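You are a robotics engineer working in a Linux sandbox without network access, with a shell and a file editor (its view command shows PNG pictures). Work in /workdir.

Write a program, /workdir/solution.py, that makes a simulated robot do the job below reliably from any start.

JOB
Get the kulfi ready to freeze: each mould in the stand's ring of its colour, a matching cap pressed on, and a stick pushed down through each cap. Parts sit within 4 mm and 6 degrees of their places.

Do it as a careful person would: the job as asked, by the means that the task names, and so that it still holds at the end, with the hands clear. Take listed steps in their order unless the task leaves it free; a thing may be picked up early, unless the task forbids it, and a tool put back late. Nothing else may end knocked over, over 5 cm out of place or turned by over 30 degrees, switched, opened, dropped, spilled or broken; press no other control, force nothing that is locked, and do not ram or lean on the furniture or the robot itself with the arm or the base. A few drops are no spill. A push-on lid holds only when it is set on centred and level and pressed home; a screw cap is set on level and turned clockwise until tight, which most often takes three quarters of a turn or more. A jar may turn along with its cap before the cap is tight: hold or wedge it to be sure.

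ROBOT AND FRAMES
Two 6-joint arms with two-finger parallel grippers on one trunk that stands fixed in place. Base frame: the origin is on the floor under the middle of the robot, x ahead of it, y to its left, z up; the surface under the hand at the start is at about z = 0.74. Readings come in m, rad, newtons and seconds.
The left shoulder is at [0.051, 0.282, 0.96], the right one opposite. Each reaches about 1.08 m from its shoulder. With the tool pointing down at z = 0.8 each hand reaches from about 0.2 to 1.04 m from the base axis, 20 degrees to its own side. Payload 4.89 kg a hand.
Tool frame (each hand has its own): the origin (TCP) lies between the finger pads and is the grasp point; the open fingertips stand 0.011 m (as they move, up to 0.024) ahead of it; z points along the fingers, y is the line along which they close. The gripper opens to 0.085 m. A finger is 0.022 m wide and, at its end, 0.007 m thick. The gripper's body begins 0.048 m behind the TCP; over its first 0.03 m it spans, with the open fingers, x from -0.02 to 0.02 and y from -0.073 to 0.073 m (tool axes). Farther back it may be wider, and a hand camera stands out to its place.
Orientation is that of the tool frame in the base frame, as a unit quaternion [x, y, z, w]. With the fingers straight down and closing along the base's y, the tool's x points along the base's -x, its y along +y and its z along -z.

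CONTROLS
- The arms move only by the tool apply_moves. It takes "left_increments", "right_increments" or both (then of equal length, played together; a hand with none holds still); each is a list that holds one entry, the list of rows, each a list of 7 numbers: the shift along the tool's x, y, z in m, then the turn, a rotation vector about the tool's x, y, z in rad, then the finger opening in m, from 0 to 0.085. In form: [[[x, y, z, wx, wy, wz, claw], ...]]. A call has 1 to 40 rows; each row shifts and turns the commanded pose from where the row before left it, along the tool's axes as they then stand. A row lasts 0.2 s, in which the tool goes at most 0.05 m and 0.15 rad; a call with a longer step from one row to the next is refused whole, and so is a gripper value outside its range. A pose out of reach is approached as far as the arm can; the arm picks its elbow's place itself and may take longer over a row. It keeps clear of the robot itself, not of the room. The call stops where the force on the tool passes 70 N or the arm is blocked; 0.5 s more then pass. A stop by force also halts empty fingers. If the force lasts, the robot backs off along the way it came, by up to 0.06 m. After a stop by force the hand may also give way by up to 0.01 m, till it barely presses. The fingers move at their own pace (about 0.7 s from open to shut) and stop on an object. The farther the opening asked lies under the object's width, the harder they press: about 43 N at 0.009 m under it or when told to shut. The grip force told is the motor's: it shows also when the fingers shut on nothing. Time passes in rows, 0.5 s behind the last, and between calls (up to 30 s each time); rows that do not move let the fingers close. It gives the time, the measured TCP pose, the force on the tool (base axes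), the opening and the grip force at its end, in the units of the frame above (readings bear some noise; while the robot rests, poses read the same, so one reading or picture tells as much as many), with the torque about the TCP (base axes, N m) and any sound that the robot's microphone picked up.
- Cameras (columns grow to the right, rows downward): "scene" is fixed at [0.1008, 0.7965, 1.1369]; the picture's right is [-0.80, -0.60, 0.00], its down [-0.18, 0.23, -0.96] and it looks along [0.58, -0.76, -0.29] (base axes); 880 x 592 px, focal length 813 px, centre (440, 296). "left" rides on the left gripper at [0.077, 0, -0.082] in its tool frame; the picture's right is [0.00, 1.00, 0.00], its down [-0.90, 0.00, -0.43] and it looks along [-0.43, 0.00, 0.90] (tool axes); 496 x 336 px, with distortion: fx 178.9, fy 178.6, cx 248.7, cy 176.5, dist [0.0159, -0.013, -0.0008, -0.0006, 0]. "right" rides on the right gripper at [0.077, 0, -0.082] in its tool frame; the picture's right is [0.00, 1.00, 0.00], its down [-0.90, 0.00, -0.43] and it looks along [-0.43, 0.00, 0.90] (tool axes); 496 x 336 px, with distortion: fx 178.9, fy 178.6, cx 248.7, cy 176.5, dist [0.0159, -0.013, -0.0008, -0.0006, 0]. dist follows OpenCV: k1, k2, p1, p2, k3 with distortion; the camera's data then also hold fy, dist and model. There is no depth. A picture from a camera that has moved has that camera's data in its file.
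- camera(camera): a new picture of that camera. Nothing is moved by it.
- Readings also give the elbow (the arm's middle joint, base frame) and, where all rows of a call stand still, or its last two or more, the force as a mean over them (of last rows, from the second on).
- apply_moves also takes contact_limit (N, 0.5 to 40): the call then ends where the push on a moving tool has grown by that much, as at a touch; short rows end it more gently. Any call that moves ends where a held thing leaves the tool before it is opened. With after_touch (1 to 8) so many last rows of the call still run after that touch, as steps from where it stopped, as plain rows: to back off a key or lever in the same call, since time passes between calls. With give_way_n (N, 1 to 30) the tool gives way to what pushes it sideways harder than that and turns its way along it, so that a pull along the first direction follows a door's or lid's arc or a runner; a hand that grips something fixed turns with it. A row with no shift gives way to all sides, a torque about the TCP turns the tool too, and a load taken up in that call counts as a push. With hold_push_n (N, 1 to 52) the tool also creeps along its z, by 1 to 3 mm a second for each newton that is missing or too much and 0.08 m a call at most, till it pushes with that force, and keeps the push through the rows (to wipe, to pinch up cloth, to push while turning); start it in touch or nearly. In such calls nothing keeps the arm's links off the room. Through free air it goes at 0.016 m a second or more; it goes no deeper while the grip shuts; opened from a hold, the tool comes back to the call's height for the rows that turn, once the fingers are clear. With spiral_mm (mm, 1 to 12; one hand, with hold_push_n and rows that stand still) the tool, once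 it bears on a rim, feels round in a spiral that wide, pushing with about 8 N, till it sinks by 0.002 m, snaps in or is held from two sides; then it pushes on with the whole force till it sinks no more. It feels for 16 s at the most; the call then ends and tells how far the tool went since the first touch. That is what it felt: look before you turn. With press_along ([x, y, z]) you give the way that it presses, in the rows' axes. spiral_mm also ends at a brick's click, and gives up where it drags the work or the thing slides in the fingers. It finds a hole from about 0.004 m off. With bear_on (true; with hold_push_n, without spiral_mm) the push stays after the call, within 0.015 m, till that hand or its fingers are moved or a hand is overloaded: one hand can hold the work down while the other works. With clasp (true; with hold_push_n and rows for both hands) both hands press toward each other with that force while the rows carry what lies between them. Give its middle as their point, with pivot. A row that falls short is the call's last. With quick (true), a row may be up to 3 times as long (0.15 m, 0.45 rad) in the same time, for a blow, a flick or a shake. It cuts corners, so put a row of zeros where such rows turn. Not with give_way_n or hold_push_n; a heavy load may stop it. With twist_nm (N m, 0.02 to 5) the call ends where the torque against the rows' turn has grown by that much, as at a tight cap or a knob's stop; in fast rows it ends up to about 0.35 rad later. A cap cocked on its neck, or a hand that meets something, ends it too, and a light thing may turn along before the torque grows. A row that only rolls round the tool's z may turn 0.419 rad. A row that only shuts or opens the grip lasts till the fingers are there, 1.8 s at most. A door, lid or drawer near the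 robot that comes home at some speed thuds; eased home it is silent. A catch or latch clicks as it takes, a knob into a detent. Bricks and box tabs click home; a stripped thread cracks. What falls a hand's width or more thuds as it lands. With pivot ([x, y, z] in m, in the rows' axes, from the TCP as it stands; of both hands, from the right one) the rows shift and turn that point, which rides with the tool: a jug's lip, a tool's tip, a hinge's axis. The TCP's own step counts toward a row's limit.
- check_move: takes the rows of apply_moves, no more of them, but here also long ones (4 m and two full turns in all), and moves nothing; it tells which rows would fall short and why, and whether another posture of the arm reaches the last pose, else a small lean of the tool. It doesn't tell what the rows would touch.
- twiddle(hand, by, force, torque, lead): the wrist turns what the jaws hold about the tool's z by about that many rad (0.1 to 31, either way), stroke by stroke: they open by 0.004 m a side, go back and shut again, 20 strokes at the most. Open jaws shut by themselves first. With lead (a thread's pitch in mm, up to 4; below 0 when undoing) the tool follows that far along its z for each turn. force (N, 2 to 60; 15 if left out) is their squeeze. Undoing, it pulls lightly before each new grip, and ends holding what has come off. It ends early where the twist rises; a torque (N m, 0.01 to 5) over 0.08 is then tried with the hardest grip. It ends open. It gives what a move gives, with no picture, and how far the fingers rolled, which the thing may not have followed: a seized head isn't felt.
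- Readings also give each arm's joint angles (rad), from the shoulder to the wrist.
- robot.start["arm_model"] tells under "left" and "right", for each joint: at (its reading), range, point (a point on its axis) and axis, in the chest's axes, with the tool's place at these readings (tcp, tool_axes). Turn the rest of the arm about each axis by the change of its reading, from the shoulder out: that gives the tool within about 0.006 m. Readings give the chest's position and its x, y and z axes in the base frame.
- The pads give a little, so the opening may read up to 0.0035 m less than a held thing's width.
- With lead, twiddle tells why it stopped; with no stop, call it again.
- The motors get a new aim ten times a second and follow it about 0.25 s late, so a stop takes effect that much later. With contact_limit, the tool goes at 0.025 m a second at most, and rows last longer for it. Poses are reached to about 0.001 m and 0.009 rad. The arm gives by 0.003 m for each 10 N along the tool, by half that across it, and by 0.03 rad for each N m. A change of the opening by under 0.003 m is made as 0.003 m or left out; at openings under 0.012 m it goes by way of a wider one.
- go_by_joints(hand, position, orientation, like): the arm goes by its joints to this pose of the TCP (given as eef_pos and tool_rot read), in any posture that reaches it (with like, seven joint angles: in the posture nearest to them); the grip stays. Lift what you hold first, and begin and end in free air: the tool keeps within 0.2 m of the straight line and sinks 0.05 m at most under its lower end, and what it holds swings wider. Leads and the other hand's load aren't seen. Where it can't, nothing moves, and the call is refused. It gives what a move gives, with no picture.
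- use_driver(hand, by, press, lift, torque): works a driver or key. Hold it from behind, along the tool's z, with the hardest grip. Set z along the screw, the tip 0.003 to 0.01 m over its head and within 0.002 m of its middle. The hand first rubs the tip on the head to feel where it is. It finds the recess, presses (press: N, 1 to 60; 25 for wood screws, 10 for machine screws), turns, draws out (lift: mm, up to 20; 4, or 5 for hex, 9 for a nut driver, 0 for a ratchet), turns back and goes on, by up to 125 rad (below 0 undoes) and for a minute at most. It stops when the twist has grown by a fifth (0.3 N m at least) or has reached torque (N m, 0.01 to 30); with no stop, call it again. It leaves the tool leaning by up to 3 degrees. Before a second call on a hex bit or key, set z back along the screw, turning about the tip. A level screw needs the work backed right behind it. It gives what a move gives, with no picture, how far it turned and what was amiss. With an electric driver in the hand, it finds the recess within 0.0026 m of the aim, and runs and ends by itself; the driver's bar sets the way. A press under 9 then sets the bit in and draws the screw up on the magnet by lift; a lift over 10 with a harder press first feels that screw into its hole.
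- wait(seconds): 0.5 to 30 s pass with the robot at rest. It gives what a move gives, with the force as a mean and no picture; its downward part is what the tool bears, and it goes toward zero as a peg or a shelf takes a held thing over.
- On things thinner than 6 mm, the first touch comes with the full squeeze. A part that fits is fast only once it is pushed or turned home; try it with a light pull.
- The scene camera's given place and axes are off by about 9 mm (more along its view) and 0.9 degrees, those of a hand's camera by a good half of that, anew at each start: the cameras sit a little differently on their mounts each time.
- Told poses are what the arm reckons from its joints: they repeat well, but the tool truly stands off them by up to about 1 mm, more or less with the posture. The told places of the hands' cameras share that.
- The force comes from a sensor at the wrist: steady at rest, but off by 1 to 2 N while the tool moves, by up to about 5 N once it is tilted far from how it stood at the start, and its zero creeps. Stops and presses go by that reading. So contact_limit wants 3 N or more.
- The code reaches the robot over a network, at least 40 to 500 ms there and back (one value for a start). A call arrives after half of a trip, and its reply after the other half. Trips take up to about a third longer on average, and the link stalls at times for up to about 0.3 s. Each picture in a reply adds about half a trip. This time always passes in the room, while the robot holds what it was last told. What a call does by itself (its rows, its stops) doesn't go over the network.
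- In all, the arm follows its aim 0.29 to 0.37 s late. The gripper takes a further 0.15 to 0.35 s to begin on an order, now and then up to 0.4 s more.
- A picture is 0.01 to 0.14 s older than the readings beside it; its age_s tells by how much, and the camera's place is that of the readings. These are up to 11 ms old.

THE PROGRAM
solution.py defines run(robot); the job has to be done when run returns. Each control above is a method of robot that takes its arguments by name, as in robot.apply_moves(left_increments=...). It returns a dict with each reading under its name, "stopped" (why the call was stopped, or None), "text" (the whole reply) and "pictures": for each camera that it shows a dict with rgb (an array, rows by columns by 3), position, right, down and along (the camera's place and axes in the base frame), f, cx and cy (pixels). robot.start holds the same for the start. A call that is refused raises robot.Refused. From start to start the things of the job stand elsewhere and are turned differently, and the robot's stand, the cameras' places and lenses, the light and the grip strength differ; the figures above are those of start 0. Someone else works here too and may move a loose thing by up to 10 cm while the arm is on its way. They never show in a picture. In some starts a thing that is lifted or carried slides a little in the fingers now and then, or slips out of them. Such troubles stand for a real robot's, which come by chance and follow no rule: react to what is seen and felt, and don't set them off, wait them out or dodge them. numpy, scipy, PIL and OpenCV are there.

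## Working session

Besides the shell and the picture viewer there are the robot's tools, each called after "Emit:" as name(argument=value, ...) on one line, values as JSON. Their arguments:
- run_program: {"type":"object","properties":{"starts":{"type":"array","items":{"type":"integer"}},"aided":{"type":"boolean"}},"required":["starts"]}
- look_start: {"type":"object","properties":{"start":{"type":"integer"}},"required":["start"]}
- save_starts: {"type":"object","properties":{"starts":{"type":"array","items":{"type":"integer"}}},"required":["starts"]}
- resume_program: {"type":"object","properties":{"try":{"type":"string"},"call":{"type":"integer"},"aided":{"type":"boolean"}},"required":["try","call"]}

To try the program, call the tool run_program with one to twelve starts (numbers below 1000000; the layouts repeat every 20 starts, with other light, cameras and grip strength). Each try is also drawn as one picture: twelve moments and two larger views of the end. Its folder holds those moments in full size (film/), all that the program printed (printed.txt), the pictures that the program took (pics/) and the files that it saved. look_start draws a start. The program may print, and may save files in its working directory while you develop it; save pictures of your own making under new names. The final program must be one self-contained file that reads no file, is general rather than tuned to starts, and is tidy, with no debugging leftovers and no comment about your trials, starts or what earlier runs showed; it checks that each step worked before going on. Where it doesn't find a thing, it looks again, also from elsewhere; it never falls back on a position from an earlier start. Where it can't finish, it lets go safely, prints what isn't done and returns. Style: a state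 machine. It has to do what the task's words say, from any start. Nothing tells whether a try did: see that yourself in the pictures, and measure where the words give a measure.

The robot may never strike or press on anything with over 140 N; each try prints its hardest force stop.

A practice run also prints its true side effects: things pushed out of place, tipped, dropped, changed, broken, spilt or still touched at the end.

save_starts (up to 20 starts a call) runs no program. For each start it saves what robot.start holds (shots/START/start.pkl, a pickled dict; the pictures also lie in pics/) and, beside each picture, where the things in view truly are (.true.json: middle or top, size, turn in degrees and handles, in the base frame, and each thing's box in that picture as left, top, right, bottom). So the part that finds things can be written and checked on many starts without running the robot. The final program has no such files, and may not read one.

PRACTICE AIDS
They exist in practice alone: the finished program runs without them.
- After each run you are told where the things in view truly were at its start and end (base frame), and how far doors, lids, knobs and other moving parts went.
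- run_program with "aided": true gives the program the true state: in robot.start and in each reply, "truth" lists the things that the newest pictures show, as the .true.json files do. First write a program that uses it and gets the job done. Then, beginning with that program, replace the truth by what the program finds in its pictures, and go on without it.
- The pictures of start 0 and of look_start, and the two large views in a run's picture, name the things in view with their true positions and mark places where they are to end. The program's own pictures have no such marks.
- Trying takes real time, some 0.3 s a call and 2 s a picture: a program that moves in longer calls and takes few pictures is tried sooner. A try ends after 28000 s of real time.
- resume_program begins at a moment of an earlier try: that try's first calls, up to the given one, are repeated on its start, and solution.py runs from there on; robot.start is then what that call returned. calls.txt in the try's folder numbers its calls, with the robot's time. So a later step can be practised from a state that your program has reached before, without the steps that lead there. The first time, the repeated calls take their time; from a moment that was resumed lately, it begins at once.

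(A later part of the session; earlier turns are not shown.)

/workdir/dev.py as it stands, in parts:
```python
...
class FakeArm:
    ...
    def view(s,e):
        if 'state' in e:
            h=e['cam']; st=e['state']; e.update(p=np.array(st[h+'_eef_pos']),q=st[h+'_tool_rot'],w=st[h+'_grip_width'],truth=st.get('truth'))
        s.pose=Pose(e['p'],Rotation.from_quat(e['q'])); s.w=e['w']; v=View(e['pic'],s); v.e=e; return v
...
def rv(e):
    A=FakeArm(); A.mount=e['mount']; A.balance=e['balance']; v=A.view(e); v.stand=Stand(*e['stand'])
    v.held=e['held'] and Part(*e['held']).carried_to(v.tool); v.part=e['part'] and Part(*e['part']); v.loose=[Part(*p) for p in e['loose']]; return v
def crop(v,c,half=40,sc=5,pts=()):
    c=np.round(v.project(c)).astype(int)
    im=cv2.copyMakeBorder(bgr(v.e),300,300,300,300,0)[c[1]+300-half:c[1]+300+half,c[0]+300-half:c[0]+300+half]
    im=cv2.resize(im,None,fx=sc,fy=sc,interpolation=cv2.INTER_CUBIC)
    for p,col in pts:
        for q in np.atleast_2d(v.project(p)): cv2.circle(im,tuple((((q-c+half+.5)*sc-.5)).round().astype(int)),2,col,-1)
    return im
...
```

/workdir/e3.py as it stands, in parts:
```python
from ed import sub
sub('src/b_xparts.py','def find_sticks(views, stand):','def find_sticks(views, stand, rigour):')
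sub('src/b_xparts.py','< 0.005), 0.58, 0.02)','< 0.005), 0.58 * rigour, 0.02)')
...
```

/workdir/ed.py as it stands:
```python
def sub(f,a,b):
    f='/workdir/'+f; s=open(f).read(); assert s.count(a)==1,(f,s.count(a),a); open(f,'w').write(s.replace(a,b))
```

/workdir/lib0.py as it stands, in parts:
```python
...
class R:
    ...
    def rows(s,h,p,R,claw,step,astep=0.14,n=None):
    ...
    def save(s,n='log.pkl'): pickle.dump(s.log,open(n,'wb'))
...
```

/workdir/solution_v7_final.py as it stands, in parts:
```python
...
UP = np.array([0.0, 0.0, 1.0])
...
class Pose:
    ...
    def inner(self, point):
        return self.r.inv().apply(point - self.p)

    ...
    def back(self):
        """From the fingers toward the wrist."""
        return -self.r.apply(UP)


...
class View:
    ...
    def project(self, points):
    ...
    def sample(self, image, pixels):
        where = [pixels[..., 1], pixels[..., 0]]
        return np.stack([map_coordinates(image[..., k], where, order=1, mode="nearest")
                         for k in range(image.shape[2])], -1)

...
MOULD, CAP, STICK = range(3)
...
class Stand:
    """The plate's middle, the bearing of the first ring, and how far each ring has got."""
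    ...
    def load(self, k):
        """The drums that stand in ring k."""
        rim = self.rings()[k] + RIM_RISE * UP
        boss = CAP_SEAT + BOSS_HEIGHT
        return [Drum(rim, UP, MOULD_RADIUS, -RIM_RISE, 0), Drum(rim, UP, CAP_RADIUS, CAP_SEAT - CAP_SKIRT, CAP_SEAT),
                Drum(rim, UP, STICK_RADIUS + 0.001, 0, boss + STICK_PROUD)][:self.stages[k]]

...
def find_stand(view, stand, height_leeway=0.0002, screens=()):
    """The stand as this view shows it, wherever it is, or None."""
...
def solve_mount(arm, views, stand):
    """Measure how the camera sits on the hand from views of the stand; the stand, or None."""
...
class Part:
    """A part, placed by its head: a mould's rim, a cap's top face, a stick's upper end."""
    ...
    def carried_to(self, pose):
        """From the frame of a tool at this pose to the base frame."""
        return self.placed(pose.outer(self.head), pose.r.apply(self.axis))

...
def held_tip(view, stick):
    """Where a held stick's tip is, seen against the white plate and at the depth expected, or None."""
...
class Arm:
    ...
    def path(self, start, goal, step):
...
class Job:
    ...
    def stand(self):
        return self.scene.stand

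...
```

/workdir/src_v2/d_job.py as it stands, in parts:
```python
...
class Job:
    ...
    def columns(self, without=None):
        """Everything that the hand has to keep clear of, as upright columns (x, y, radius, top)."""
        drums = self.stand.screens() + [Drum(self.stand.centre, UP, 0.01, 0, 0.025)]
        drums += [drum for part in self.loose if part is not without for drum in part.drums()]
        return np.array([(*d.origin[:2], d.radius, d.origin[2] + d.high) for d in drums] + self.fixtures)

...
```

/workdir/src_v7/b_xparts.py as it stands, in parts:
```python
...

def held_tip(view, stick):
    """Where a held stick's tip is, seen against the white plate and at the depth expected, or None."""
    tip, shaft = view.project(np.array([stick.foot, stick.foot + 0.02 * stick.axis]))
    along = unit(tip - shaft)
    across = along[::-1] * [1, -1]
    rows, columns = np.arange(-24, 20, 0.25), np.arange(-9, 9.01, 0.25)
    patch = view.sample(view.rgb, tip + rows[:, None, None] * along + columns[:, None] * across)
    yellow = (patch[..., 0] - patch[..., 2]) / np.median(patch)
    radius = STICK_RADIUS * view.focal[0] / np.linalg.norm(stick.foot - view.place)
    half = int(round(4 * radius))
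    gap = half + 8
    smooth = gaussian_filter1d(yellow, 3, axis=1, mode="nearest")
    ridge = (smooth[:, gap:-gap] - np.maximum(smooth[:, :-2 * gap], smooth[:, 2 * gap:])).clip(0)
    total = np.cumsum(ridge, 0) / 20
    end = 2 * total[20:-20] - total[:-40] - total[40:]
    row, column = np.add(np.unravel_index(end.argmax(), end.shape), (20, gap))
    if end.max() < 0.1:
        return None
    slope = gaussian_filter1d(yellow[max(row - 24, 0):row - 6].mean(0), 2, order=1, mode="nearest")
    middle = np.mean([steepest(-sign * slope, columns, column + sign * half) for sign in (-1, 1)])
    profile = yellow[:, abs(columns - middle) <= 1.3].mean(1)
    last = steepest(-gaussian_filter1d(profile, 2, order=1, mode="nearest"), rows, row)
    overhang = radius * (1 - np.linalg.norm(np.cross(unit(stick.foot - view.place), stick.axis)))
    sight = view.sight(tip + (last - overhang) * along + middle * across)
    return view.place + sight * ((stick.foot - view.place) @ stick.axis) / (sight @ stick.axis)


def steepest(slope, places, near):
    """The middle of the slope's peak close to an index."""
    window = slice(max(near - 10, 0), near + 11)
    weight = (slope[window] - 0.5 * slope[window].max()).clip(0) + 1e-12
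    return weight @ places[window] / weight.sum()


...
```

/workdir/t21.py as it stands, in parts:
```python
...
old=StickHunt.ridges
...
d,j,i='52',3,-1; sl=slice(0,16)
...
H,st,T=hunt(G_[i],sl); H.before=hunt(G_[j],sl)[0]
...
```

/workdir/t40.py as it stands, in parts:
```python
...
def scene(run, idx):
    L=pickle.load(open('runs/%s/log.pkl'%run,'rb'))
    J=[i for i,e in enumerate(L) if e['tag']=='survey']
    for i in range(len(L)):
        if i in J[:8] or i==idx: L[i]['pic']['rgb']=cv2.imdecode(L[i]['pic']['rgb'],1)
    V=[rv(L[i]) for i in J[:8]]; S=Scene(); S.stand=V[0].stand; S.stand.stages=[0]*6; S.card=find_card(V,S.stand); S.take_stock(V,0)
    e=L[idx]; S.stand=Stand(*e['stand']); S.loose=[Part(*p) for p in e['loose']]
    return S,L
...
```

View /workdir/runs/023_start212/film.png

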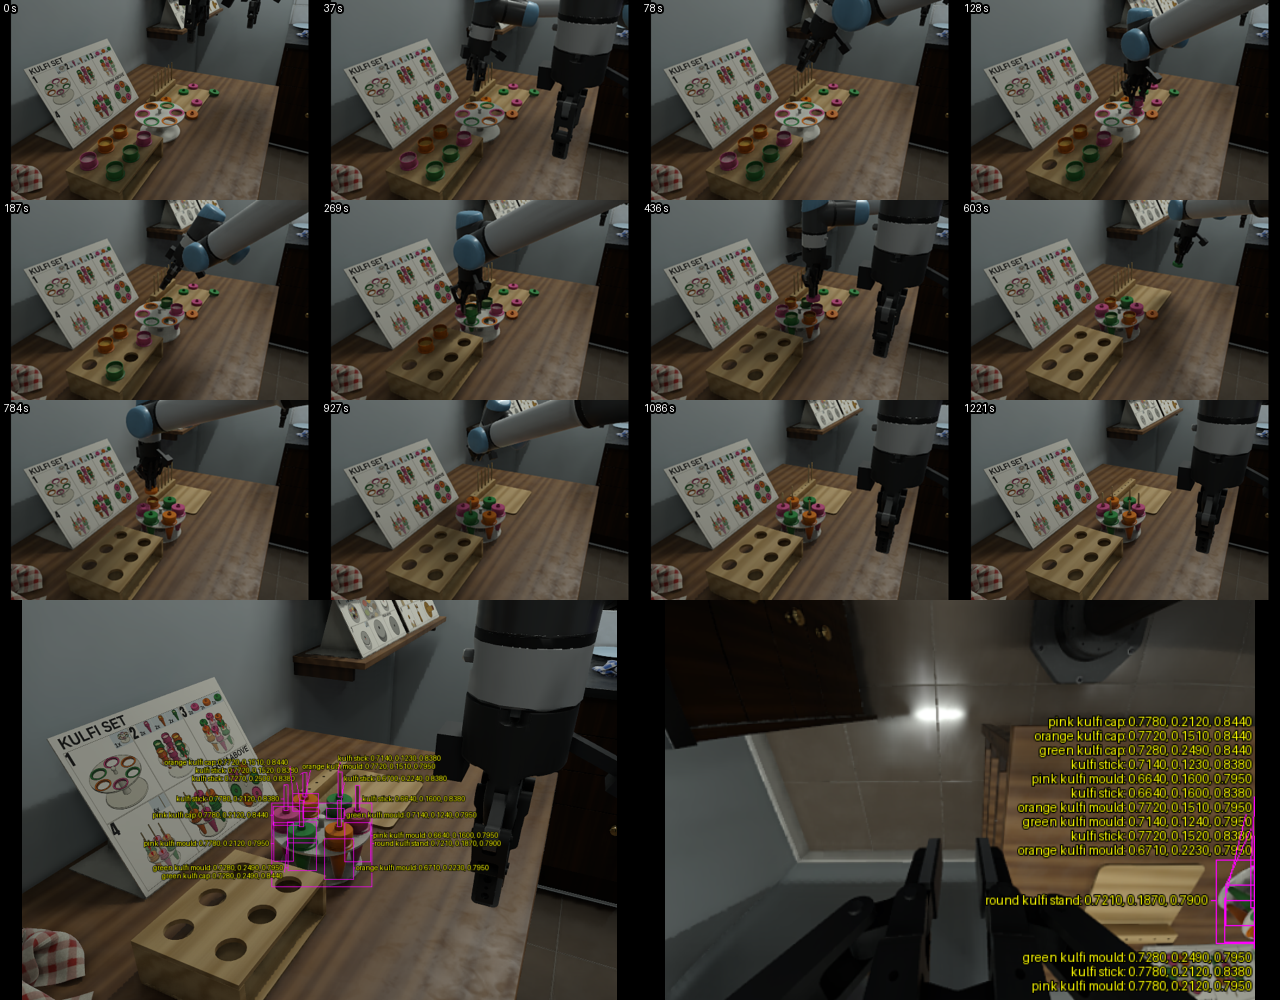

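```bash
cd /workdir; ls runs/023_start214/pics | grep scene; python3 - <<'E'
import json,numpy as np,glob,re
d='runs/023_start214/pics/'
c=json.load(open(glob.glob(d+'*scene.json')[0])); 
for p in ([0.40,0.52,1.04],[0.62,0.16,0.9]):
    q=np.array(p)-c['position']; z=q@c['along']; print(p,(q@c['right'])/z*c['f']+c['cx'],(q@c['down'])/z*c['f']+c['cy'],z)
fs=sorted(glob.glob(d+'*.json'),key=lambda f:int(re.findall(r'(\d+)_',f.split('/')[-1])[0]))
for f in fs:
    n=int(f.split('/')[-1].split('_')[0])
    if 440<n<600: j=json.load(open(f)); print(f.split('/')[-1],j['position'],np.round(j['along'],2))
E
```

```text
000_scene.json
000_scene.png
[0.4, 0.52, 1.04] 453.3971872547246 298.4096051713116 0.43546709
[0.62, 0.16, 0.9] 457.69578299600465 265.9565661629484 0.8783830899999999
445_left.json [0.5962, 0.1726, 1.0012] [ 0.39 -0.19 -0.9 ]
457_left.json [0.5725, 0.1304, 0.9435] [ 0.84  0.06 -0.54]
459_left.json [0.472, 0.203, 1.0697] [ 0.75  0.   -0.66]
461_left.json [0.6487, 0.2035, 1.0945] [ 0.55  0.   -0.83]
463_left.json [0.6481, 0.4428, 1.0949] [ 0.55  0.   -0.83]
466_left.json [0.473, 0.4435, 1.0714] [ 0.75  0.   -0.66]
470_right.json [0.4688, -0.0064, 1.0743] [ 0.75 -0.   -0.66]
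472_right.json [0.6472, -0.006, 1.0998] [ 0.55 -0.   -0.84]
474_right.json [0.6474, -0.2262, 1.1006] [ 0.55 -0.   -0.84]
476_right.json [0.4697, -0.2263, 1.0759] [ 0.75 -0.   -0.66]
478_right.json [0.5635, -0.2269, 1.1314] [ 0.14 -0.   -0.99]
480_right.json [0.755, -0.233, 1.1314] [ 0.14 -0.   -0.99]
482_right.json [0.6869, -0.0578, 1.1309] [ 0.14 -0.   -0.99]
484_right.json [0.563, -0.0061, 1.1305] [ 0.14 -0.   -0.99]
489_left.json [0.5634, 0.444, 1.1258] [ 0.15 -0.   -0.99]
491_left.json [0.7733, 0.4435, 1.1256] [ 0.15 -0.   -0.99]
494_left.json [0.7454, 0.2146, 1.1242] [ 0.15 -0.   -0.99]
496_left.json [0.5636, 0.2041, 1.124] [ 0.15 -0.   -0.99]
498_left.json [0.6566, 0.0043, 0.9391] [ 0.72 -0.49 -0.5 ]
500_left.json [0.6576, -0.093, 0.9388] [ 0.72  0.49 -0.5 ]
509_left.json [0.5294, 0.2147, 1.0815] [ 0.38 -0.21 -0.9 ]
517_left.json [0.4975, 0.2446, 1.0851] [ 0.38 -0.22 -0.9 ]
525_left.json [0.5093, 0.2277, 1.0859] [ 0.38 -0.21 -0.9 ]
541_left.json [0.5257, 0.2172, 1.0861] [ 0.38 -0.21 -0.9 ]
551_left.json [0.5379, 0.2102, 1.0805] [ 0.38 -0.22 -0.9 ]
559_left.json [0.4931, 0.119, 0.9652] [ 0.71  0.05 -0.7 ]
561_left.json [0.6269, 0.0525, 0.9679] [ 0.72 -0.49 -0.5 ]
563_left.json [0.6265, -0.0735, 0.9687] [ 0.72  0.49 -0.5 ]
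571_left.json [0.5143, 0.1991, 1.1094] [ 0.41 -0.15 -0.9 ]
580_left.json [0.4823, 0.2216, 1.1106] [ 0.41 -0.15 -0.9 ]
588_left.json [0.4502, 0.2374, 1.1126] [ 0.41 -0.15 -0.9 ]
599_left.json [0.5769, 0.1899, 0.9929] [ 0.71  0.04 -0.7 ]
```

```bash
cd /workdir; python3 - <<'E'
from PIL import Image
d='runs/023_start214/pics/'
ids=['509_left','517_left','525_left','541_left','551_left','559_left','571_left','580_left','588_left']
W=Image.new('RGB',(3*496,3*336))
for i,n in enumerate(ids): W.paste(Image.open(d+n+'.png').crop((124,60,372,228)).resize((496,336),Image.LANCZOS),((i%3)*496,(i//3)*336))
W.save('/tmp/v214.png')
E
```

```text
(no output)
```

View /tmp/v214.png

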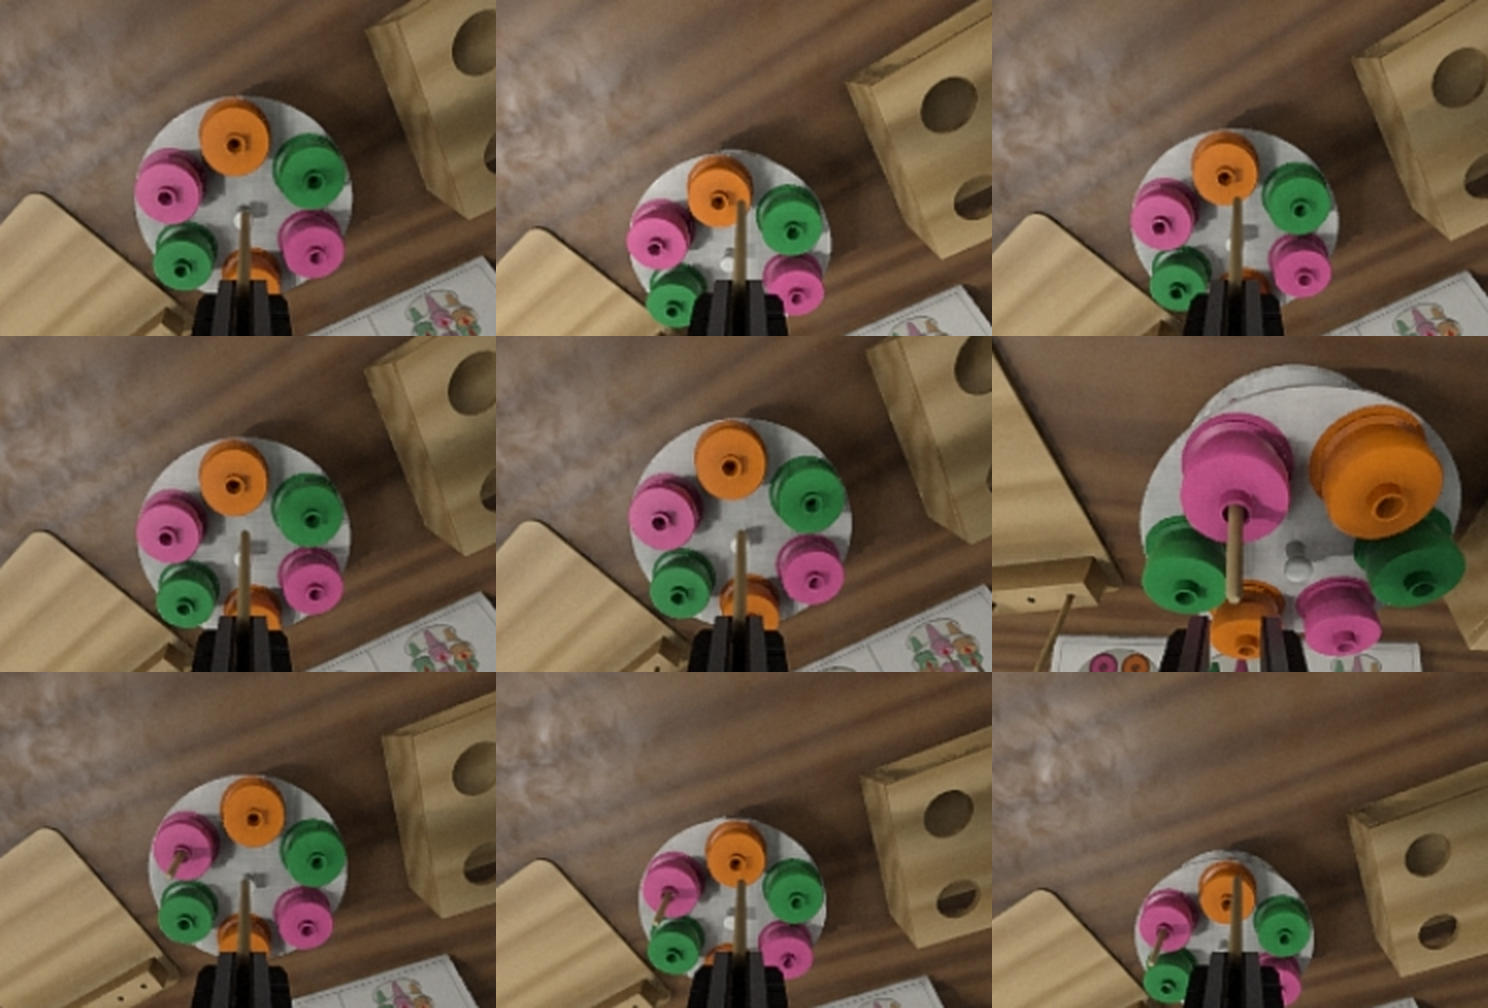

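```bash
cd /workdir; cat dev.py t22.py | head -90; grep -ln held_tip t*.py; cat runs/023_start214/pics/509_left.json
```

```text
import pickle,cv2,numpy as np,glob,sys
from mont import mont
np.set_printoptions(precision=4,suppress=True,linewidth=220)
def load(d):
    L=pickle.load(open(glob.glob(d if '/' in d else f'runs/*_start{d}')[-1]+'/log.pkl','rb'))
    for e in L:
        if 'pic' in e and e['pic']['rgb'].ndim<3: e['pic']['rgb']=cv2.imdecode(e['pic']['rgb'],1)
    return L
def bgr(e): return np.ascontiguousarray(e['pic']['rgb'][...,::-1])
import os
exec(''.join(open('/workdir/src/'+f).read() for f in sorted(os.listdir('/workdir/src')) if f.endswith('.py')))
class FakeArm:
    def __init__(s): s.mount=np.zeros(6); s.balance=np.ones(3)
    def reading(s,n): return s.w
    def view(s,e):
        if 'state' in e:
            h=e['cam']; st=e['state']; e.update(p=np.array(st[h+'_eef_pos']),q=st[h+'_tool_rot'],w=st[h+'_grip_width'],truth=st.get('truth'))
        s.pose=Pose(e['p'],Rotation.from_quat(e['q'])); s.w=e['w']; v=View(e['pic'],s); v.e=e; return v
def truth(e,n): return [t for t in e['truth'] if n in t['name']]
def tintpic(v):
    t=v.tints; im=t[...,0:1]*[255,0,255]+t[...,1:2]*[0,255,0]+t[...,2:3]*[0,140,255]+t[...,3:4]*[110,110,110]
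    im=im.clip(0,255); return im.astype(np.uint8)
def masked(v):
    im=bgr(v.e).copy(); c=cv2.Canny(v.clear*255,50,100)>0; im[c]=[0,0,255]; return im
def calibrated(L):
    out={}
    for h in('left','right'):
        A=FakeArm(); V=[A.view(e) for e in L if e['cam']==h and e['tag']=='cal']
        A.stand=solve_mount(A,V,Stand(np.array([0,0,TABLE_HEIGHT+PLATE_RISE]),0.5)); out[h]=A
    return out
def overlay(v,contours,drums=(),c=None,half=45,sc=5):
    px=np.concatenate([v.project(k.points)[~blocked(drums,v.place,k.points)[0]&~blocked(k.own,v.place,k.points)[1]] for k in contours]); c=(px.mean(0) if c is None else v.project(c)).round().astype(int)
    im=cv2.copyMakeBorder(bgr(v.e),200,200,200,200,0)[c[1]+200-half:c[1]+200+half,c[0]+200-half:c[0]+200+half]
    im=cv2.resize(im,None,fx=sc,fy=sc,interpolation=cv2.INTER_CUBIC)
    for p in px: cv2.circle(im,tuple((((p-c+half+.5)*sc-.5)).round().astype(int)),1,(255,255,0),-1)
    return im
def rv(e):
    A=FakeArm(); A.mount=e['mount']; A.balance=e['balance']; v=A.view(e); v.stand=Stand(*e['stand'])
    v.held=e['held'] and Part(*e['held']).carried_to(v.tool); v.part=e['part'] and Part(*e['part']); v.loose=[Part(*p) for p in e['loose']]; return v
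def crop(v,c,half=40,sc=5,pts=()):
    c=np.round(v.project(c)).astype(int)
    im=cv2.copyMakeBorder(bgr(v.e),300,300,300,300,0)[c[1]+300-half:c[1]+300+half,c[0]+300-half:c[0]+300+half]
    im=cv2.resize(im,None,fx=sc,fy=sc,interpolation=cv2.INTER_CUBIC)
    for p,col in pts:
        for q in np.atleast_2d(v.project(p)): cv2.circle(im,tuple((((q-c+half+.5)*sc-.5)).round().astype(int)),2,col,-1)
    return im
def alljob():
    g=globals(); exec(open('/workdir/src/c_arm.py').read()+open('/workdir/src/d_plan.py').read()+open('/workdir/src/e_job.py').read(),g)
def lines(d): return open(d+'/log.txt').read().split('\n')
def vecs(l):
    import re; return [np.array(x.split(),float) for x in re.findall(r'\[([^\]]*)\]',l)]
def surveys(d,tags=('survey',)):
    """groups of consecutive survey(+search) views"""
    L=load(d); out=[]; cur=[]
    for e in L:
        if e['tag'] in tags: cur.append(e)
        elif cur: out.append(cur); cur=[]
    if cur: out.append(cur)
    return out
def alltruth(es,n):
    T=[]
    for e in es:
        for t in truth(e,n):
            if not any(t['name']==u['name'] and np.linalg.norm(np.subtract(t['centre'],u['centre']))<0.004 for u in T): T.append(t)
    return T
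from dev import *
import time
class R:
    start=pickle.load(open('shots/0/start.pkl','rb'))
arms=[Arm(R,'left'),Arm(R,'right')]
if __name__=='__main__':
  # last stick, fallen flat at the free spot: which rings can be served?
  for sx,sy in ((0.54,0.10),(0.54,0.31),(0.73,0.1),(0.73,0.31),(0.63,0.2)):
    out=[]
    for k in range(6):
        S=Scene(); S.stand=Stand(np.array([sx,sy,0.818]),0.3,[3]*6); S.stand.stages[k]=2; P=Planner(S,arms)
        S.card=[Drum(np.array([sx+0.185,y,0.74]),unit(np.array([.45,0,1])),0.014,0,0.28) for y in np.arange(sy-.2,sy+.2,.015)]
        h=[h for h in FALLEN_HOLDS[STICK] if h.final and h.aslant][0]
        out.append(' / '.join('%6.1f'%P.best_put(a,STICK,k,h)[0] for a in arms))
    print(sx,sy,' | '.join(out))
    out=[]
    for k in range(6):
        S=Scene(); S.stand=Stand(np.array([sx,sy,0.818]),0.3,[1]*6); S.stand.stages[k]=0; P=Planner(S,arms)
        h=[h for h in FALLEN_HOLDS[MOULD] if h.lean==0.75][0]
        out.append(' / '.join('%6.1f'%P.best_put(a,MOULD,k,h)[0] for a in arms))
    print('   mould ',' | '.join(out))
t6.py
{"position": [0.5294, 0.2147, 1.0815], "right": [0.5009, 0.8655, 0.0076], "down": [0.7795, -0.4549, 0.4307], "along": [0.3762, -0.2097, -0.9025], "f": 178.9, "cx": 248.7, "cy": 176.5, "fy": 178.6, "dist": [0.0159, -0.013, -0.0008, -0.0006, 0], "model": "radial", "age_s": 0.1}
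```

```bash
cd /workdir; cat harness.py; ls runs | cut -d_ -f1 | uniq -c | tr '\n' ' '; du -sh runs; df -h /workdir | tail -1
```

```text
# ---- development harness
import pickle as _pk, time as _tm, traceback as _tb
np.set_printoptions(precision=4, suppress=True, linewidth=200)
_LOG, _TXT, _J = [], [], []
def _n(*a): _TXT.append(' '.join(('%.4g' % x) if isinstance(x, float) else str(x) for x in a))
def _mm(v): return '[' + ' '.join('%.1f' % (1000 * x) for x in np.ravel(v)) + ']'
def _look(self):
    r = self.robot.camera(camera=self.side); pic = dict(r['pictures'][self.side]); v = View(pic, self)
    pic['rgb'] = cv2.imencode('.png', np.asarray(pic['rgb']))[1]; j = _J[0]; e = j.errand
    pt = lambda p: p and (p.kind, p.colour, p.head, p.axis, p.fallen)
    _LOG.append(dict(tag=_J[1], cam=self.side, pic=pic, truth=r.get('truth'), p=self.pose.p, q=self.pose.r.as_quat(), w=float(self.reading('grip_width')), t=self.reply['clock'],
        mount=self.mount, balance=self.balance, stand=(j.stand.centre, j.stand.angle, list(j.stand.stages)), part=e and pt(e.part), held=e and pt(e.held), ring=e and e.ring, loose=[pt(p) for p in j.scene.loose]))
    _J[2] = r.get('truth') or []
    _n('  look', len(_LOG) - 1, self.side, self.pose.p); return v
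Arm.look = _look
def _err(p):
    T = [t for t in _J[2] if t['name'].endswith('kulfi ' + KINDS[p.kind])]
    if not T: return ''
    c = p.head - p.axis * (0.049, 0.0025, 0.0625)[p.kind]
    t = min(T, key=lambda t: np.linalg.norm(np.array(t['centre']) - c)); d = c - t['centre']
    return 'err ' + _mm(d) + ' ttilt %s' % t['tilt'] if np.linalg.norm(d) < 0.025 else ''
def _wrap(name, say, cls=None):
    f = getattr(cls, name) if cls else globals()[name]
    def g(*a, **k):
        r = f(*a, **k); s = say(r, *a)
        if s: _n('   ', name, *s)
        return r
    setattr(cls, name, g) if cls else globals().__setitem__(name, g)
_wrap('fit_part', lambda r, v, p, *a: _J[1] not in ('survey', 'search') and (len(v), r[0].name, 'sup %.2f/%d' % (r[1].support, r[1].count), r[0].head, 'd', _mm(r[0].head - p.head), 'tilt %.1f' % np.degrees(r[0].tilt), _err(r[0])))
_wrap('fit_stand', lambda r, v, s, *a: _J[1] != 'calibrate' and ('sup %.2f/%d' % (r[1].support, r[1].count), r[0].centre, 'd', _mm(r[0].centre - s.centre), '%.1f' % np.degrees(r[0].angle - s.angle)))
_wrap('refine_stick', lambda r, v, s, *a: (len(v), '%.2f' % r[1], r[0].head, 'd', _mm(r[0].head - s.head), _err(r[0])))
_wrap('held_tip', lambda r, v, s: ('None',) if r is None else ('d', _mm(v.tool.r.inv().apply(r - s.foot))))
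_wrap('solve_mount', lambda r, a, *_: (a.side, r and r.centre, _mm(a.mount)))
_wrap('find_discs', lambda r, v, k, *a: (KINDS[k], *[p.name[0] for p in r]))
_wrap('find_sticks', lambda r, *a: (len(r),))
_wrap('find_lodgers', lambda r, *a: [p.name for p in r])
_wrap('shaft_cover', lambda r, *a: ('%.2f' % r,))
_wrap('bore_shade', lambda r, *a: ('%.2f' % r,))
_ps = lambda p: '%s mid %s axis %s tilt %.0f%s %s' % (p.name, np.round(p.middle, 3), np.round(p.axis, 2), np.degrees(p.tilt), ' FALLEN' * p.fallen, _err(p))
_wrap('find', lambda r, *a: ['\n        %.2f %s' % (x, _ps(p)) for x, p in r[:5]], Hunt)
_wrap('enter', lambda r, s, p: (_ps(s.loose[-1]),), Scene)
_wrap('aim_at', lambda r, e, p, h: (_ps(p), 'back', e.goal.back), Errand)
_wrap('search', lambda r, j: ['TRUTH'] + ['%s %s %s;' % (t['name'].replace('kulfi ', ''), t['centre'], t.get('tilt')) for t in _alltruth(_LOG[-16:]) if t.get('tilt', 0) > 8], Job)
def _alltruth(es):
    T = {}
    for e in es:
        for t in e['truth'] or []: T[t['name'], tuple(np.round(t['centre'], 2))] = t
    return T.values()
_wrap('feel', lambda r, a, g, l: (r, a.pose.p, 'left', _mm(a.pose.p - g.p), 'F', a.reading('contact_force')), Arm)
_wrap('spiral', lambda r, a, w: (a.pose.p, a.reading('contact_force'), a.reply['text'][-300:].replace('\n', '|')), Arm)
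_wrap('grip', lambda r, a, o: (o, float(a.reading('grip_width')), float(a.reading('finger_force'))), Arm)
_wrap('trimmed', lambda r, a, g, p: (_mm(r.p - g.p),), Arm)
_wrap('measure_held', lambda r, j, v: (_mm(j.errand.held.head), _mm(j.errand.held.foot), 'w', v.gap, _err(r)), Job)
_wrap('choose', lambda r, j: j.errand and (j.errand.arm.side, _ps(j.errand.part), 'ring', j.errand.ring, 'lean', j.errand.hold.lean, 'depth', j.errand.hold.depth, 'shut', j.errand.hold.shut, 'RELAY' * j.errand.relay, 'back', j.errand.hold.pose(j.errand.part, j.errand.heading).back), Job)
_wrap('send', lambda r, a, p: (a.reply.get('heard') or (r and 'was asked' not in r) or np.linalg.norm(a.reading('contact_force')) > 12) and (a.reply.get('heard'), r, a.pose.p, a.reading('contact_force')), Arm)
_wrap('wall_tint', lambda r, *a: _J[1] not in ('survey', 'search') and ('%.2f' % r,))
_send = Arm.send
def _send2(self, poses, **k):
    a = self.aim
    try: return _send(self, poses, **k)
    except Setback:
        _n('    SLIP from', a.p, 'at', self.pose.p, 'to', poses[-1].p, self.reply.get('heard'), self.reply['clock']); print('slip at', np.round(self.pose.p, 3)); raise
Arm.send = _send2
def _state(name):
    f = getattr(Job, name)
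    def g(self):
        _J[1] = name; _n(name.upper(), 't', max(a.reply['clock'] for a in self.arms), 'call', _C[0])
        try: return f(self)
        except Exception as e: _n('!!', repr(e)); raise
    setattr(Job, name, g)
for _s in State:
    if _s is not State.DONE: _state(_s.name.lower())
_C = [0]
class _Rob:
    def __init__(s, r): s._r = r
    def __getattr__(s, n):
        x = getattr(s._r, n)
        if n in ('apply_moves', 'camera', 'wait', 'go_by_joints'): _C[0] += 1
        return x
def run(robot):
    import resource
    j = Job(_Rob(robot)); _J[:] = [j, '', []]; t0 = _tm.time(); c0 = _tm.process_time()
    try: j.run()
    except Exception: print(_tb.format_exc()[-900:])
    _n('stages', j.stand.stages, dict(j.setbacks)); _n('real', _tm.time() - t0, 'cpu', _tm.process_time() - c0, 'MB', resource.getrusage(0).ru_maxrss // 1024)
    open('log.txt', 'w').write('\n'.join(_TXT) + '\n'); _pk.dump(_LOG, open('log.pkl', 'wb'))
_wrap('best_nudge', lambda r, *a: r and (r.arm.side, _ps(r.part), 'way', np.round(r.shift, 3), 'start', np.round(r.start.p, 3), 'back', np.round(r.start.back, 2)), Planner)
      1 002       1 003       1 004       1 005       1 006       1 007       8 008       3 009       1 010      10 011       6 012       6 013       1 014       6 015       8 016       6 017       8 018       8 019       8 020       7 021      12 022      12 023 8.6G	runs
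/dev/vda        252G   11G   72G  13% /
```

```bash
cd /workdir; cat > t48.py <<'E'
from dev import *
out=[]
for d in sorted(glob.glob('runs/0*')):
    if int(d[5:8])<11 or not os.path.exists(d+'/log.pkl'): continue
    L=pickle.load(open(d+'/log.pkl','rb'))
    for i,e in enumerate(L):
        if e['tag']=='carry' and e.get('held') and e['held'][0]==STICK:
            e['id']=(d[5:],i); out.append(e)
    del L
pickle.dump(out,open('heldsticks.pkl','wb')); print(len(out))
E
time python3 t48.py
```

```text
283
real	0m8.441s
user	0m1.978s
sys	0m2.324s
```

```bash
cd /workdir; cat > t49.py <<'E'
# rebuild views of a run without a log
from dev import *
import json,re
def entry(d,n,w=0.085):
    j=json.load(open('%s/pics/%s.json'%(d,n))); j['rgb']=cv2.imread('%s/pics/%s.png'%(d,n))[...,::-1].copy()
    cam=Rotation.from_matrix(np.array([j['right'],j['down'],j['along']]).T)
    r=cam*CAM.inv()
    return dict(pic=j,p=np.array(j['position'])-r.apply(LENS),q=r.as_quat(),w=w,cam=n.split('_')[1],truth=[])
e0=pickle.load(open('heldsticks.pkl','rb'))[-1]; r0=Rotation.from_quat(e0['q']); j=e0['pic']
CAM=r0.inv()*Rotation.from_matrix(np.array([j['right'],j['down'],j['along']]).T); LENS=r0.inv().apply(np.array(j['position'])-e0['p'])
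def names(d): return sorted((f.split('/')[-1][:-5] for f in glob.glob(d+'/pics/*.json')),key=lambda n:int(n.split('_')[0]))
def calib(d):
    N=[n for n in names(d) if not n.startswith('000')]; A={}
    first={'left':[n for n in N if 'left' in n][1:8],'right':[n for n in N if 'right' in n][:7]}
    for h in first:
        a=A[h]=FakeArm(); a.stand=solve_mount(a,[a.view(entry(d,n)) for n in first[h]],Stand(np.array([0,0,0.818]),0.5))
    return A
if __name__=='__main__':
    print(LENS); d='runs/023_start214'; A=calib(d); print(A['left'].mount,A['left'].stand)
    out=[]
    for n,lean in (('509_left',0),('571_left',0)):
        e=entry(d,n,0.005); a=A['left']; v=a.view(e)
        held=Part(STICK,None,np.array([0,0,0.005-0.015]),-UP); st=held.carried_to(v.tool)
        tip=held_tip(v,st); print(n,v.project(st.foot),v.project(tip),v.tool.inner(tip))
        s=find_stand(v,Stand(a.stand.centre,a.stand.angle,[2]*6))
        e.update(mount=a.mount,balance=a.balance,stand=(s.centre,s.angle,s.stages),held=(STICK,None,held.head,held.axis,False),part=None,loose=[],id=('214',n)); out.append(e)
    pickle.dump(out,open('heldsticks214.pkl','wb'))
E
python3 t49.py
```

```text
[ 0.0768  0.0003 -0.0811]
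[ 0.0031 -0.0021 -0.0173 -0.005  -0.0019 -0.0008] Stand(centre=array([0.6144, 0.1599, 0.8182]), angle=0.7178708342829444, stages=[0, 0, 0, 0, 0, 0])
509_left [246.3943 165.7019] [240.7625 186.5861] [-0.0303 -0.0079  0.115 ]
571_left [246.3943 165.7019] [240.8043 181.8024] [-0.023  -0.0076  0.115 ]
```

```bash
cd /workdir; python3 - <<'E'
from ed import sub
sub('src/b_xparts.py','''    patch = view.sample(view.rgb, tip + rows[:, None, None] * along + columns[:, None] * across)
    yellow = (patch[..., 0] - patch[..., 2]) / np.median(patch)
''','''    pixels = tip + rows[:, None, None] * along + columns[:, None] * across
    patch, coloured = view.sample(view.rgb, pixels), view.sample(view.tints[..., :3], pixels).max(-1)
    yellow = (patch[..., 0] - patch[..., 2]) / np.median(patch)
''')
sub('src/b_xparts.py','''    total = np.cumsum(ridge, 0) / 20
''','''    ridge *= 1 - cv2.dilate(coloured, np.ones((13, 13)))[:, gap:-gap]
    total = np.cumsum(ridge, 0) / 20
''')
E
cat > t50.py <<'E'
from dev import *
import re
new=held_tip
src=open('src_v7/b_xparts.py').read(); g=dict(globals()); exec(src[src.index('def held_tip'):src.index('def steepest')],g); old=g['held_tip']
E=pickle.load(open('heldsticks.pkl','rb'))+pickle.load(open('heldsticks214.pkl','rb')); rows=[]; ims=[]
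for e in E:
    if e['pic']['rgb'].ndim<3: e['pic']['rgb']=cv2.imdecode(e['pic']['rgb'],1)
    v=rv(e); x=v.project(v.held.foot); a,b=old(v,v.held),new(v,v.held)
    pa,pb=[np.full(2,np.nan) if t is None else v.project(t)-x for t in (a,b)]
    rows.append([*pa,*pb])
    if not(np.linalg.norm(pa-pb)<0.2 and np.linalg.norm(pb)<6):
        print(len(ims),e['id'],np.round(pa,1),np.round(pb,1),'back %.2f'%v.tool.back[2])
        ims.append(crop(v,v.held.foot,32,3,[(v.held.foot,(255,255,255))]+[(t,c) for t,c in ((a,(0,0,255)),(b,(0,255,0))) if t is not None]))
r=np.array(rows); print(len(r),np.nanpercentile(abs(r[:,2:]),[50,90,97],axis=0))
ims+=[np.zeros_like(ims[0])]*(-len(ims)%7)
cv2.imwrite('/tmp/tips.png',np.vstack([np.hstack(ims[i:i+7]) for i in range(0,len(ims),7)]))
E
python3 t50.py
```

```text
0 ('011_start35', 146) [-0.   6.5] [-0.   6.5] back 0.92
1 ('013_start54', 162) [ 5.  18.9] [0.  2.5] back 0.98
2 ('013_start54', 163) [  2.5 -15.2] [-4.6  1.4] back 0.98
3 ('013_start54', 164) [-0.5 16.9] [ 5.5 -3.8] back 0.98
4 ('013_start54', 165) [  1.7 -15.2] [4.9 2.3] back 0.98
5 ('013_start54', 166) [-1.5 15.3] [ 5.7 -4.6] back 0.98
6 ('016_start64', 327) [1.4 1.6] [1.3 2.1] back 0.73
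7 ('016_start64', 332) [-0.1 -0.3] [-0.2  0.4] back 1.00
8 ('016_start64', 336) [-0.3 -0.4] [-0.3  0.1] back 1.00
9 ('016_start64', 340) [ 0.2 -0.6] [ 0.2 -0.4] back 1.00
10 ('016_start69', 360) [ -0.  -11.7] [ -0.  -11.7] back 0.73
11 ('019_start90', 308) [-1.2  7.4] [-1.2  7.4] back 0.74
12 ('019_start93', 268) [-0.9 -6.6] [-0.9 -6.6] back 1.00
13 ('214', '509_left') [-5.6 20.9] [-0.2  1.2] back 1.00
14 ('214', '571_left') [-5.6 16.1] [-0.3 -0.7] back 1.00
285 [[0.269  0.5515]
 [0.7954 1.5164]
 [1.2263 4.2861]]
```

View /tmp/tips.png

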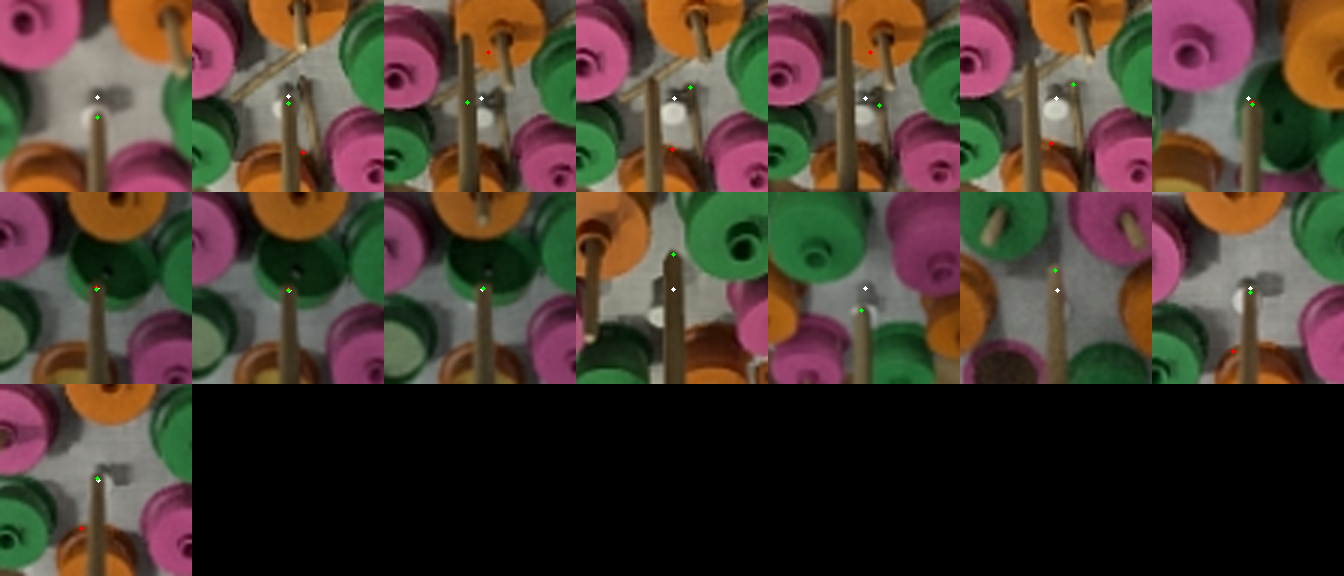

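```bash
cd /workdir; n=$(grep -n "missed the hole" runs/022_start121/log.txt | head -1 | cut -d: -f1); sed -n $((n-32)),$((n+30))p runs/022_start121/log.txt | cut -c1-190; grep -c "missed the hole" runs/0{15,19,22}*/printed.txt | grep -v ":0"
```

```text
  look 88 right [ 0.7836 -0.1557  1.0296]
  look 89 right [0.7021 0.0069 1.0305]
  look 90 right [0.5734 0.068  1.0306]
  look 91 left [0.5714 0.5176 1.03  ]
  look 92 left [0.7934 0.5177 1.0305]
  look 93 left [0.7935 0.2769 1.0304]
  look 94 left [0.5733 0.2772 1.0299]
    find_sticks 6
    search TRUTH
STUDY t 729.2 call 386
CHOOSE t 729.2 call 386
    choose left stick mid [ 0.692 -0.02   0.81 ] axis [0. 0. 1.] tilt 0 err [2.0 2.0 0.2] ttilt 0 ring 5 lean 0 depth 0.015 shut 0  back [-0. -0.  1.]
EXAMINE t 729.2 call 386
  look 95 left [ 0.7083 -0.0304  0.9193]
  look 96 left [ 0.7072 -0.0098  0.9195]
    refine_stick 2 0.88 [ 0.6906 -0.0233  0.8727] d [-1.4 -3.3 0.0] err [0.6 -1.3 0.2] ttilt 0
GRASP t 748.6 call 391
    feel False [ 0.6904 -0.0237  0.8932] left [-0.2 -0.4 0.5] F [ 1.  -0.5 -0.5]
    feel False [ 0.6904 -0.0237  0.8932] left [-0.2 -0.4 0.5] F [ 1.  -0.5 -0.5]
    trimmed [0.2 0.4 0.0]
    feel False [ 0.6911 -0.0242  0.8635] left [0.3 -1.2 0.8] F [ 0.2 -0.9 -0.8]
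    grip 0 0.0061 47.6
CARRY t 763.6 call 396
  look 97 left [0.555  0.2465 1.0038]
    fit_stand sup 0.77/201 [0.5792 0.2385 0.8178] d [-0.8 0.5 0.0] -0.1
    held_tip d [5.4 -0.5 -0.0]
    measure_held [0.2 0.1 -9.1] [6.5 -0.5 115.8] w 0.0061 err [-1.0 0.4 13.4] ttilt 0
    fit_part 1 orange cap sup 0.00/0 [0.6339 0.2092 0.8463] d [0.0 0.0 0.0] tilt 0.0 err [-0.1 1.2 -0.2] ttilt 0
    aim_at stick mid [0.634 0.209 0.839] axis [0. 0. 1.] tilt 0  back [-0.0487  0.0134  0.9987]
PUSH_STICK t 767.1 call 398
    feel True [0.6341 0.2084 0.9833] left [-0.4 -0.5 5.3] F [ 0.8 -0.7  0.6]
    feel True [0.6404 0.2227 0.9759] left [0.7 -0.3 8.5] F [ 0.  -0.6  1. ]
!! Setback('the stick missed the hole in the cap')
RECOVER t 775.9 call 402
CARRY t 777.6 call 403
  look 98 left [0.5643 0.2444 1.0178]
    fit_stand sup 0.77/213 [0.5795 0.2383 0.8178] d [0.2 -0.2 0.0] -0.0
    held_tip d [-4.7 0.7 0.2]
    measure_held [1.5 -0.1 4.7] [2.5 0.2 129.7] w 0.0061 err [0.8 0.1 0.6] ttilt 0
    fit_part 1 orange cap sup 0.00/2 [0.6341 0.209  0.8463] d [0.0 0.0 0.0] tilt 0.0 err [0.1 1.0 -0.2] ttilt 0
    aim_at stick mid [0.634 0.209 0.839] axis [0. 0. 1.] tilt 0  back [-0.0063  0.0045  1.    ]
PUSH_STICK t 779.3 call 405
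    feel False [0.6364 0.2085 0.9914] left [0.9 -0.1 -0.4] F [ 0.5 -0.9  0.1]
    trimmed [-1.3 -0.0 0.0]
    feel False [0.6348 0.2083 0.9852] left [0.5 -0.2 -0.6] F [ 0.1 -0.5 -0.8]
    feel True [0.6356 0.2077 0.906 ] left [1.3 -0.8 12.2] F [ 0.1 -0.6 -0.2]
    grip 0.02 0.0201 0
CHECK t 795.6 call 412
  look 99 left [0.6542 0.2125 0.919 ]
    fit_stand sup 0.95/120 [0.5793 0.2372 0.8178] d [-0.2 -1.1 0.0] 0.1
    shaft_cover 1.00
CHOOSE t 797.7 call 414
    choose left stick mid [0.69  0.016 0.81 ] axis [0. 0. 1.] tilt 0 err [0.0 2.0 0.2] ttilt 0 ring 4 lean 0 depth 0.015 shut 0  back [-0. -0.  1.]
EXAMINE t 797.7 call 414
  look 100 left [0.6837 0.0202 0.9477]
  look 101 left [0.6838 0.0114 0.9476]
    refine_stick 2 0.88 [0.6903 0.0133 0.8727] d [0.3 -2.7 0.0] err [0.3 -0.7 0.2] ttilt 0
GRASP t 805.5 call 418
    feel False [0.6906 0.0134 0.8929] left [0.3 0.1 0.2] F [ 0.4 -0.3 -0.8]
    feel False [0.6906 0.0134 0.8929] left [0.3 0.1 0.2] F [ 0.4 -0.3 -0.8]
    trimmed [-0.3 -0.1 0.0]
    feel False [0.6906 0.0129 0.8629] left [0.6 -0.3 0.2] F [ 1.2 -0.6 -0.4]
    grip 0 0.0061 47.2
runs/015_start68/printed.txt:2
runs/022_start121/printed.txt:1
```

```bash
cd /workdir; cat > t51.py <<'E'
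from t49 import *
d='runs/023_start'+sys.argv[1]; N=names(d); ims=[]
for n in N[1:]:
    e=entry(d,n); r=Rotation.from_quat(e['q']); 
    if int(n.split('_')[0])>400 and e['p'][2]>0.995 and e['p'][2]<1.035 and abs(e['p'][2]-1.03)>0.0015:
        im=cv2.resize(bgr(e)[110:220,193:303],None,fx=2,fy=2,interpolation=cv2.INTER_CUBIC); cv2.putText(im,n+' %.3f'%e['p'][2],(2,14),0,0.5,(255,255,255)); ims.append(im)
ims+=[np.zeros_like(ims[0])]*(-len(ims)%8)
cv2.imwrite('/tmp/c%s.png'%sys.argv[1],np.vstack([np.hstack(ims[i:i+8]) for i in range(0,len(ims),8)]))
E
for s in 213 223; do python3 t51.py $s; done; python3 -c "
import cv2,numpy as np
cv2.imwrite('/tmp/c.png',np.vstack([cv2.imread('/tmp/c%d.png'%s) for s in (213,223)]))"
```

```text
(no output)
```

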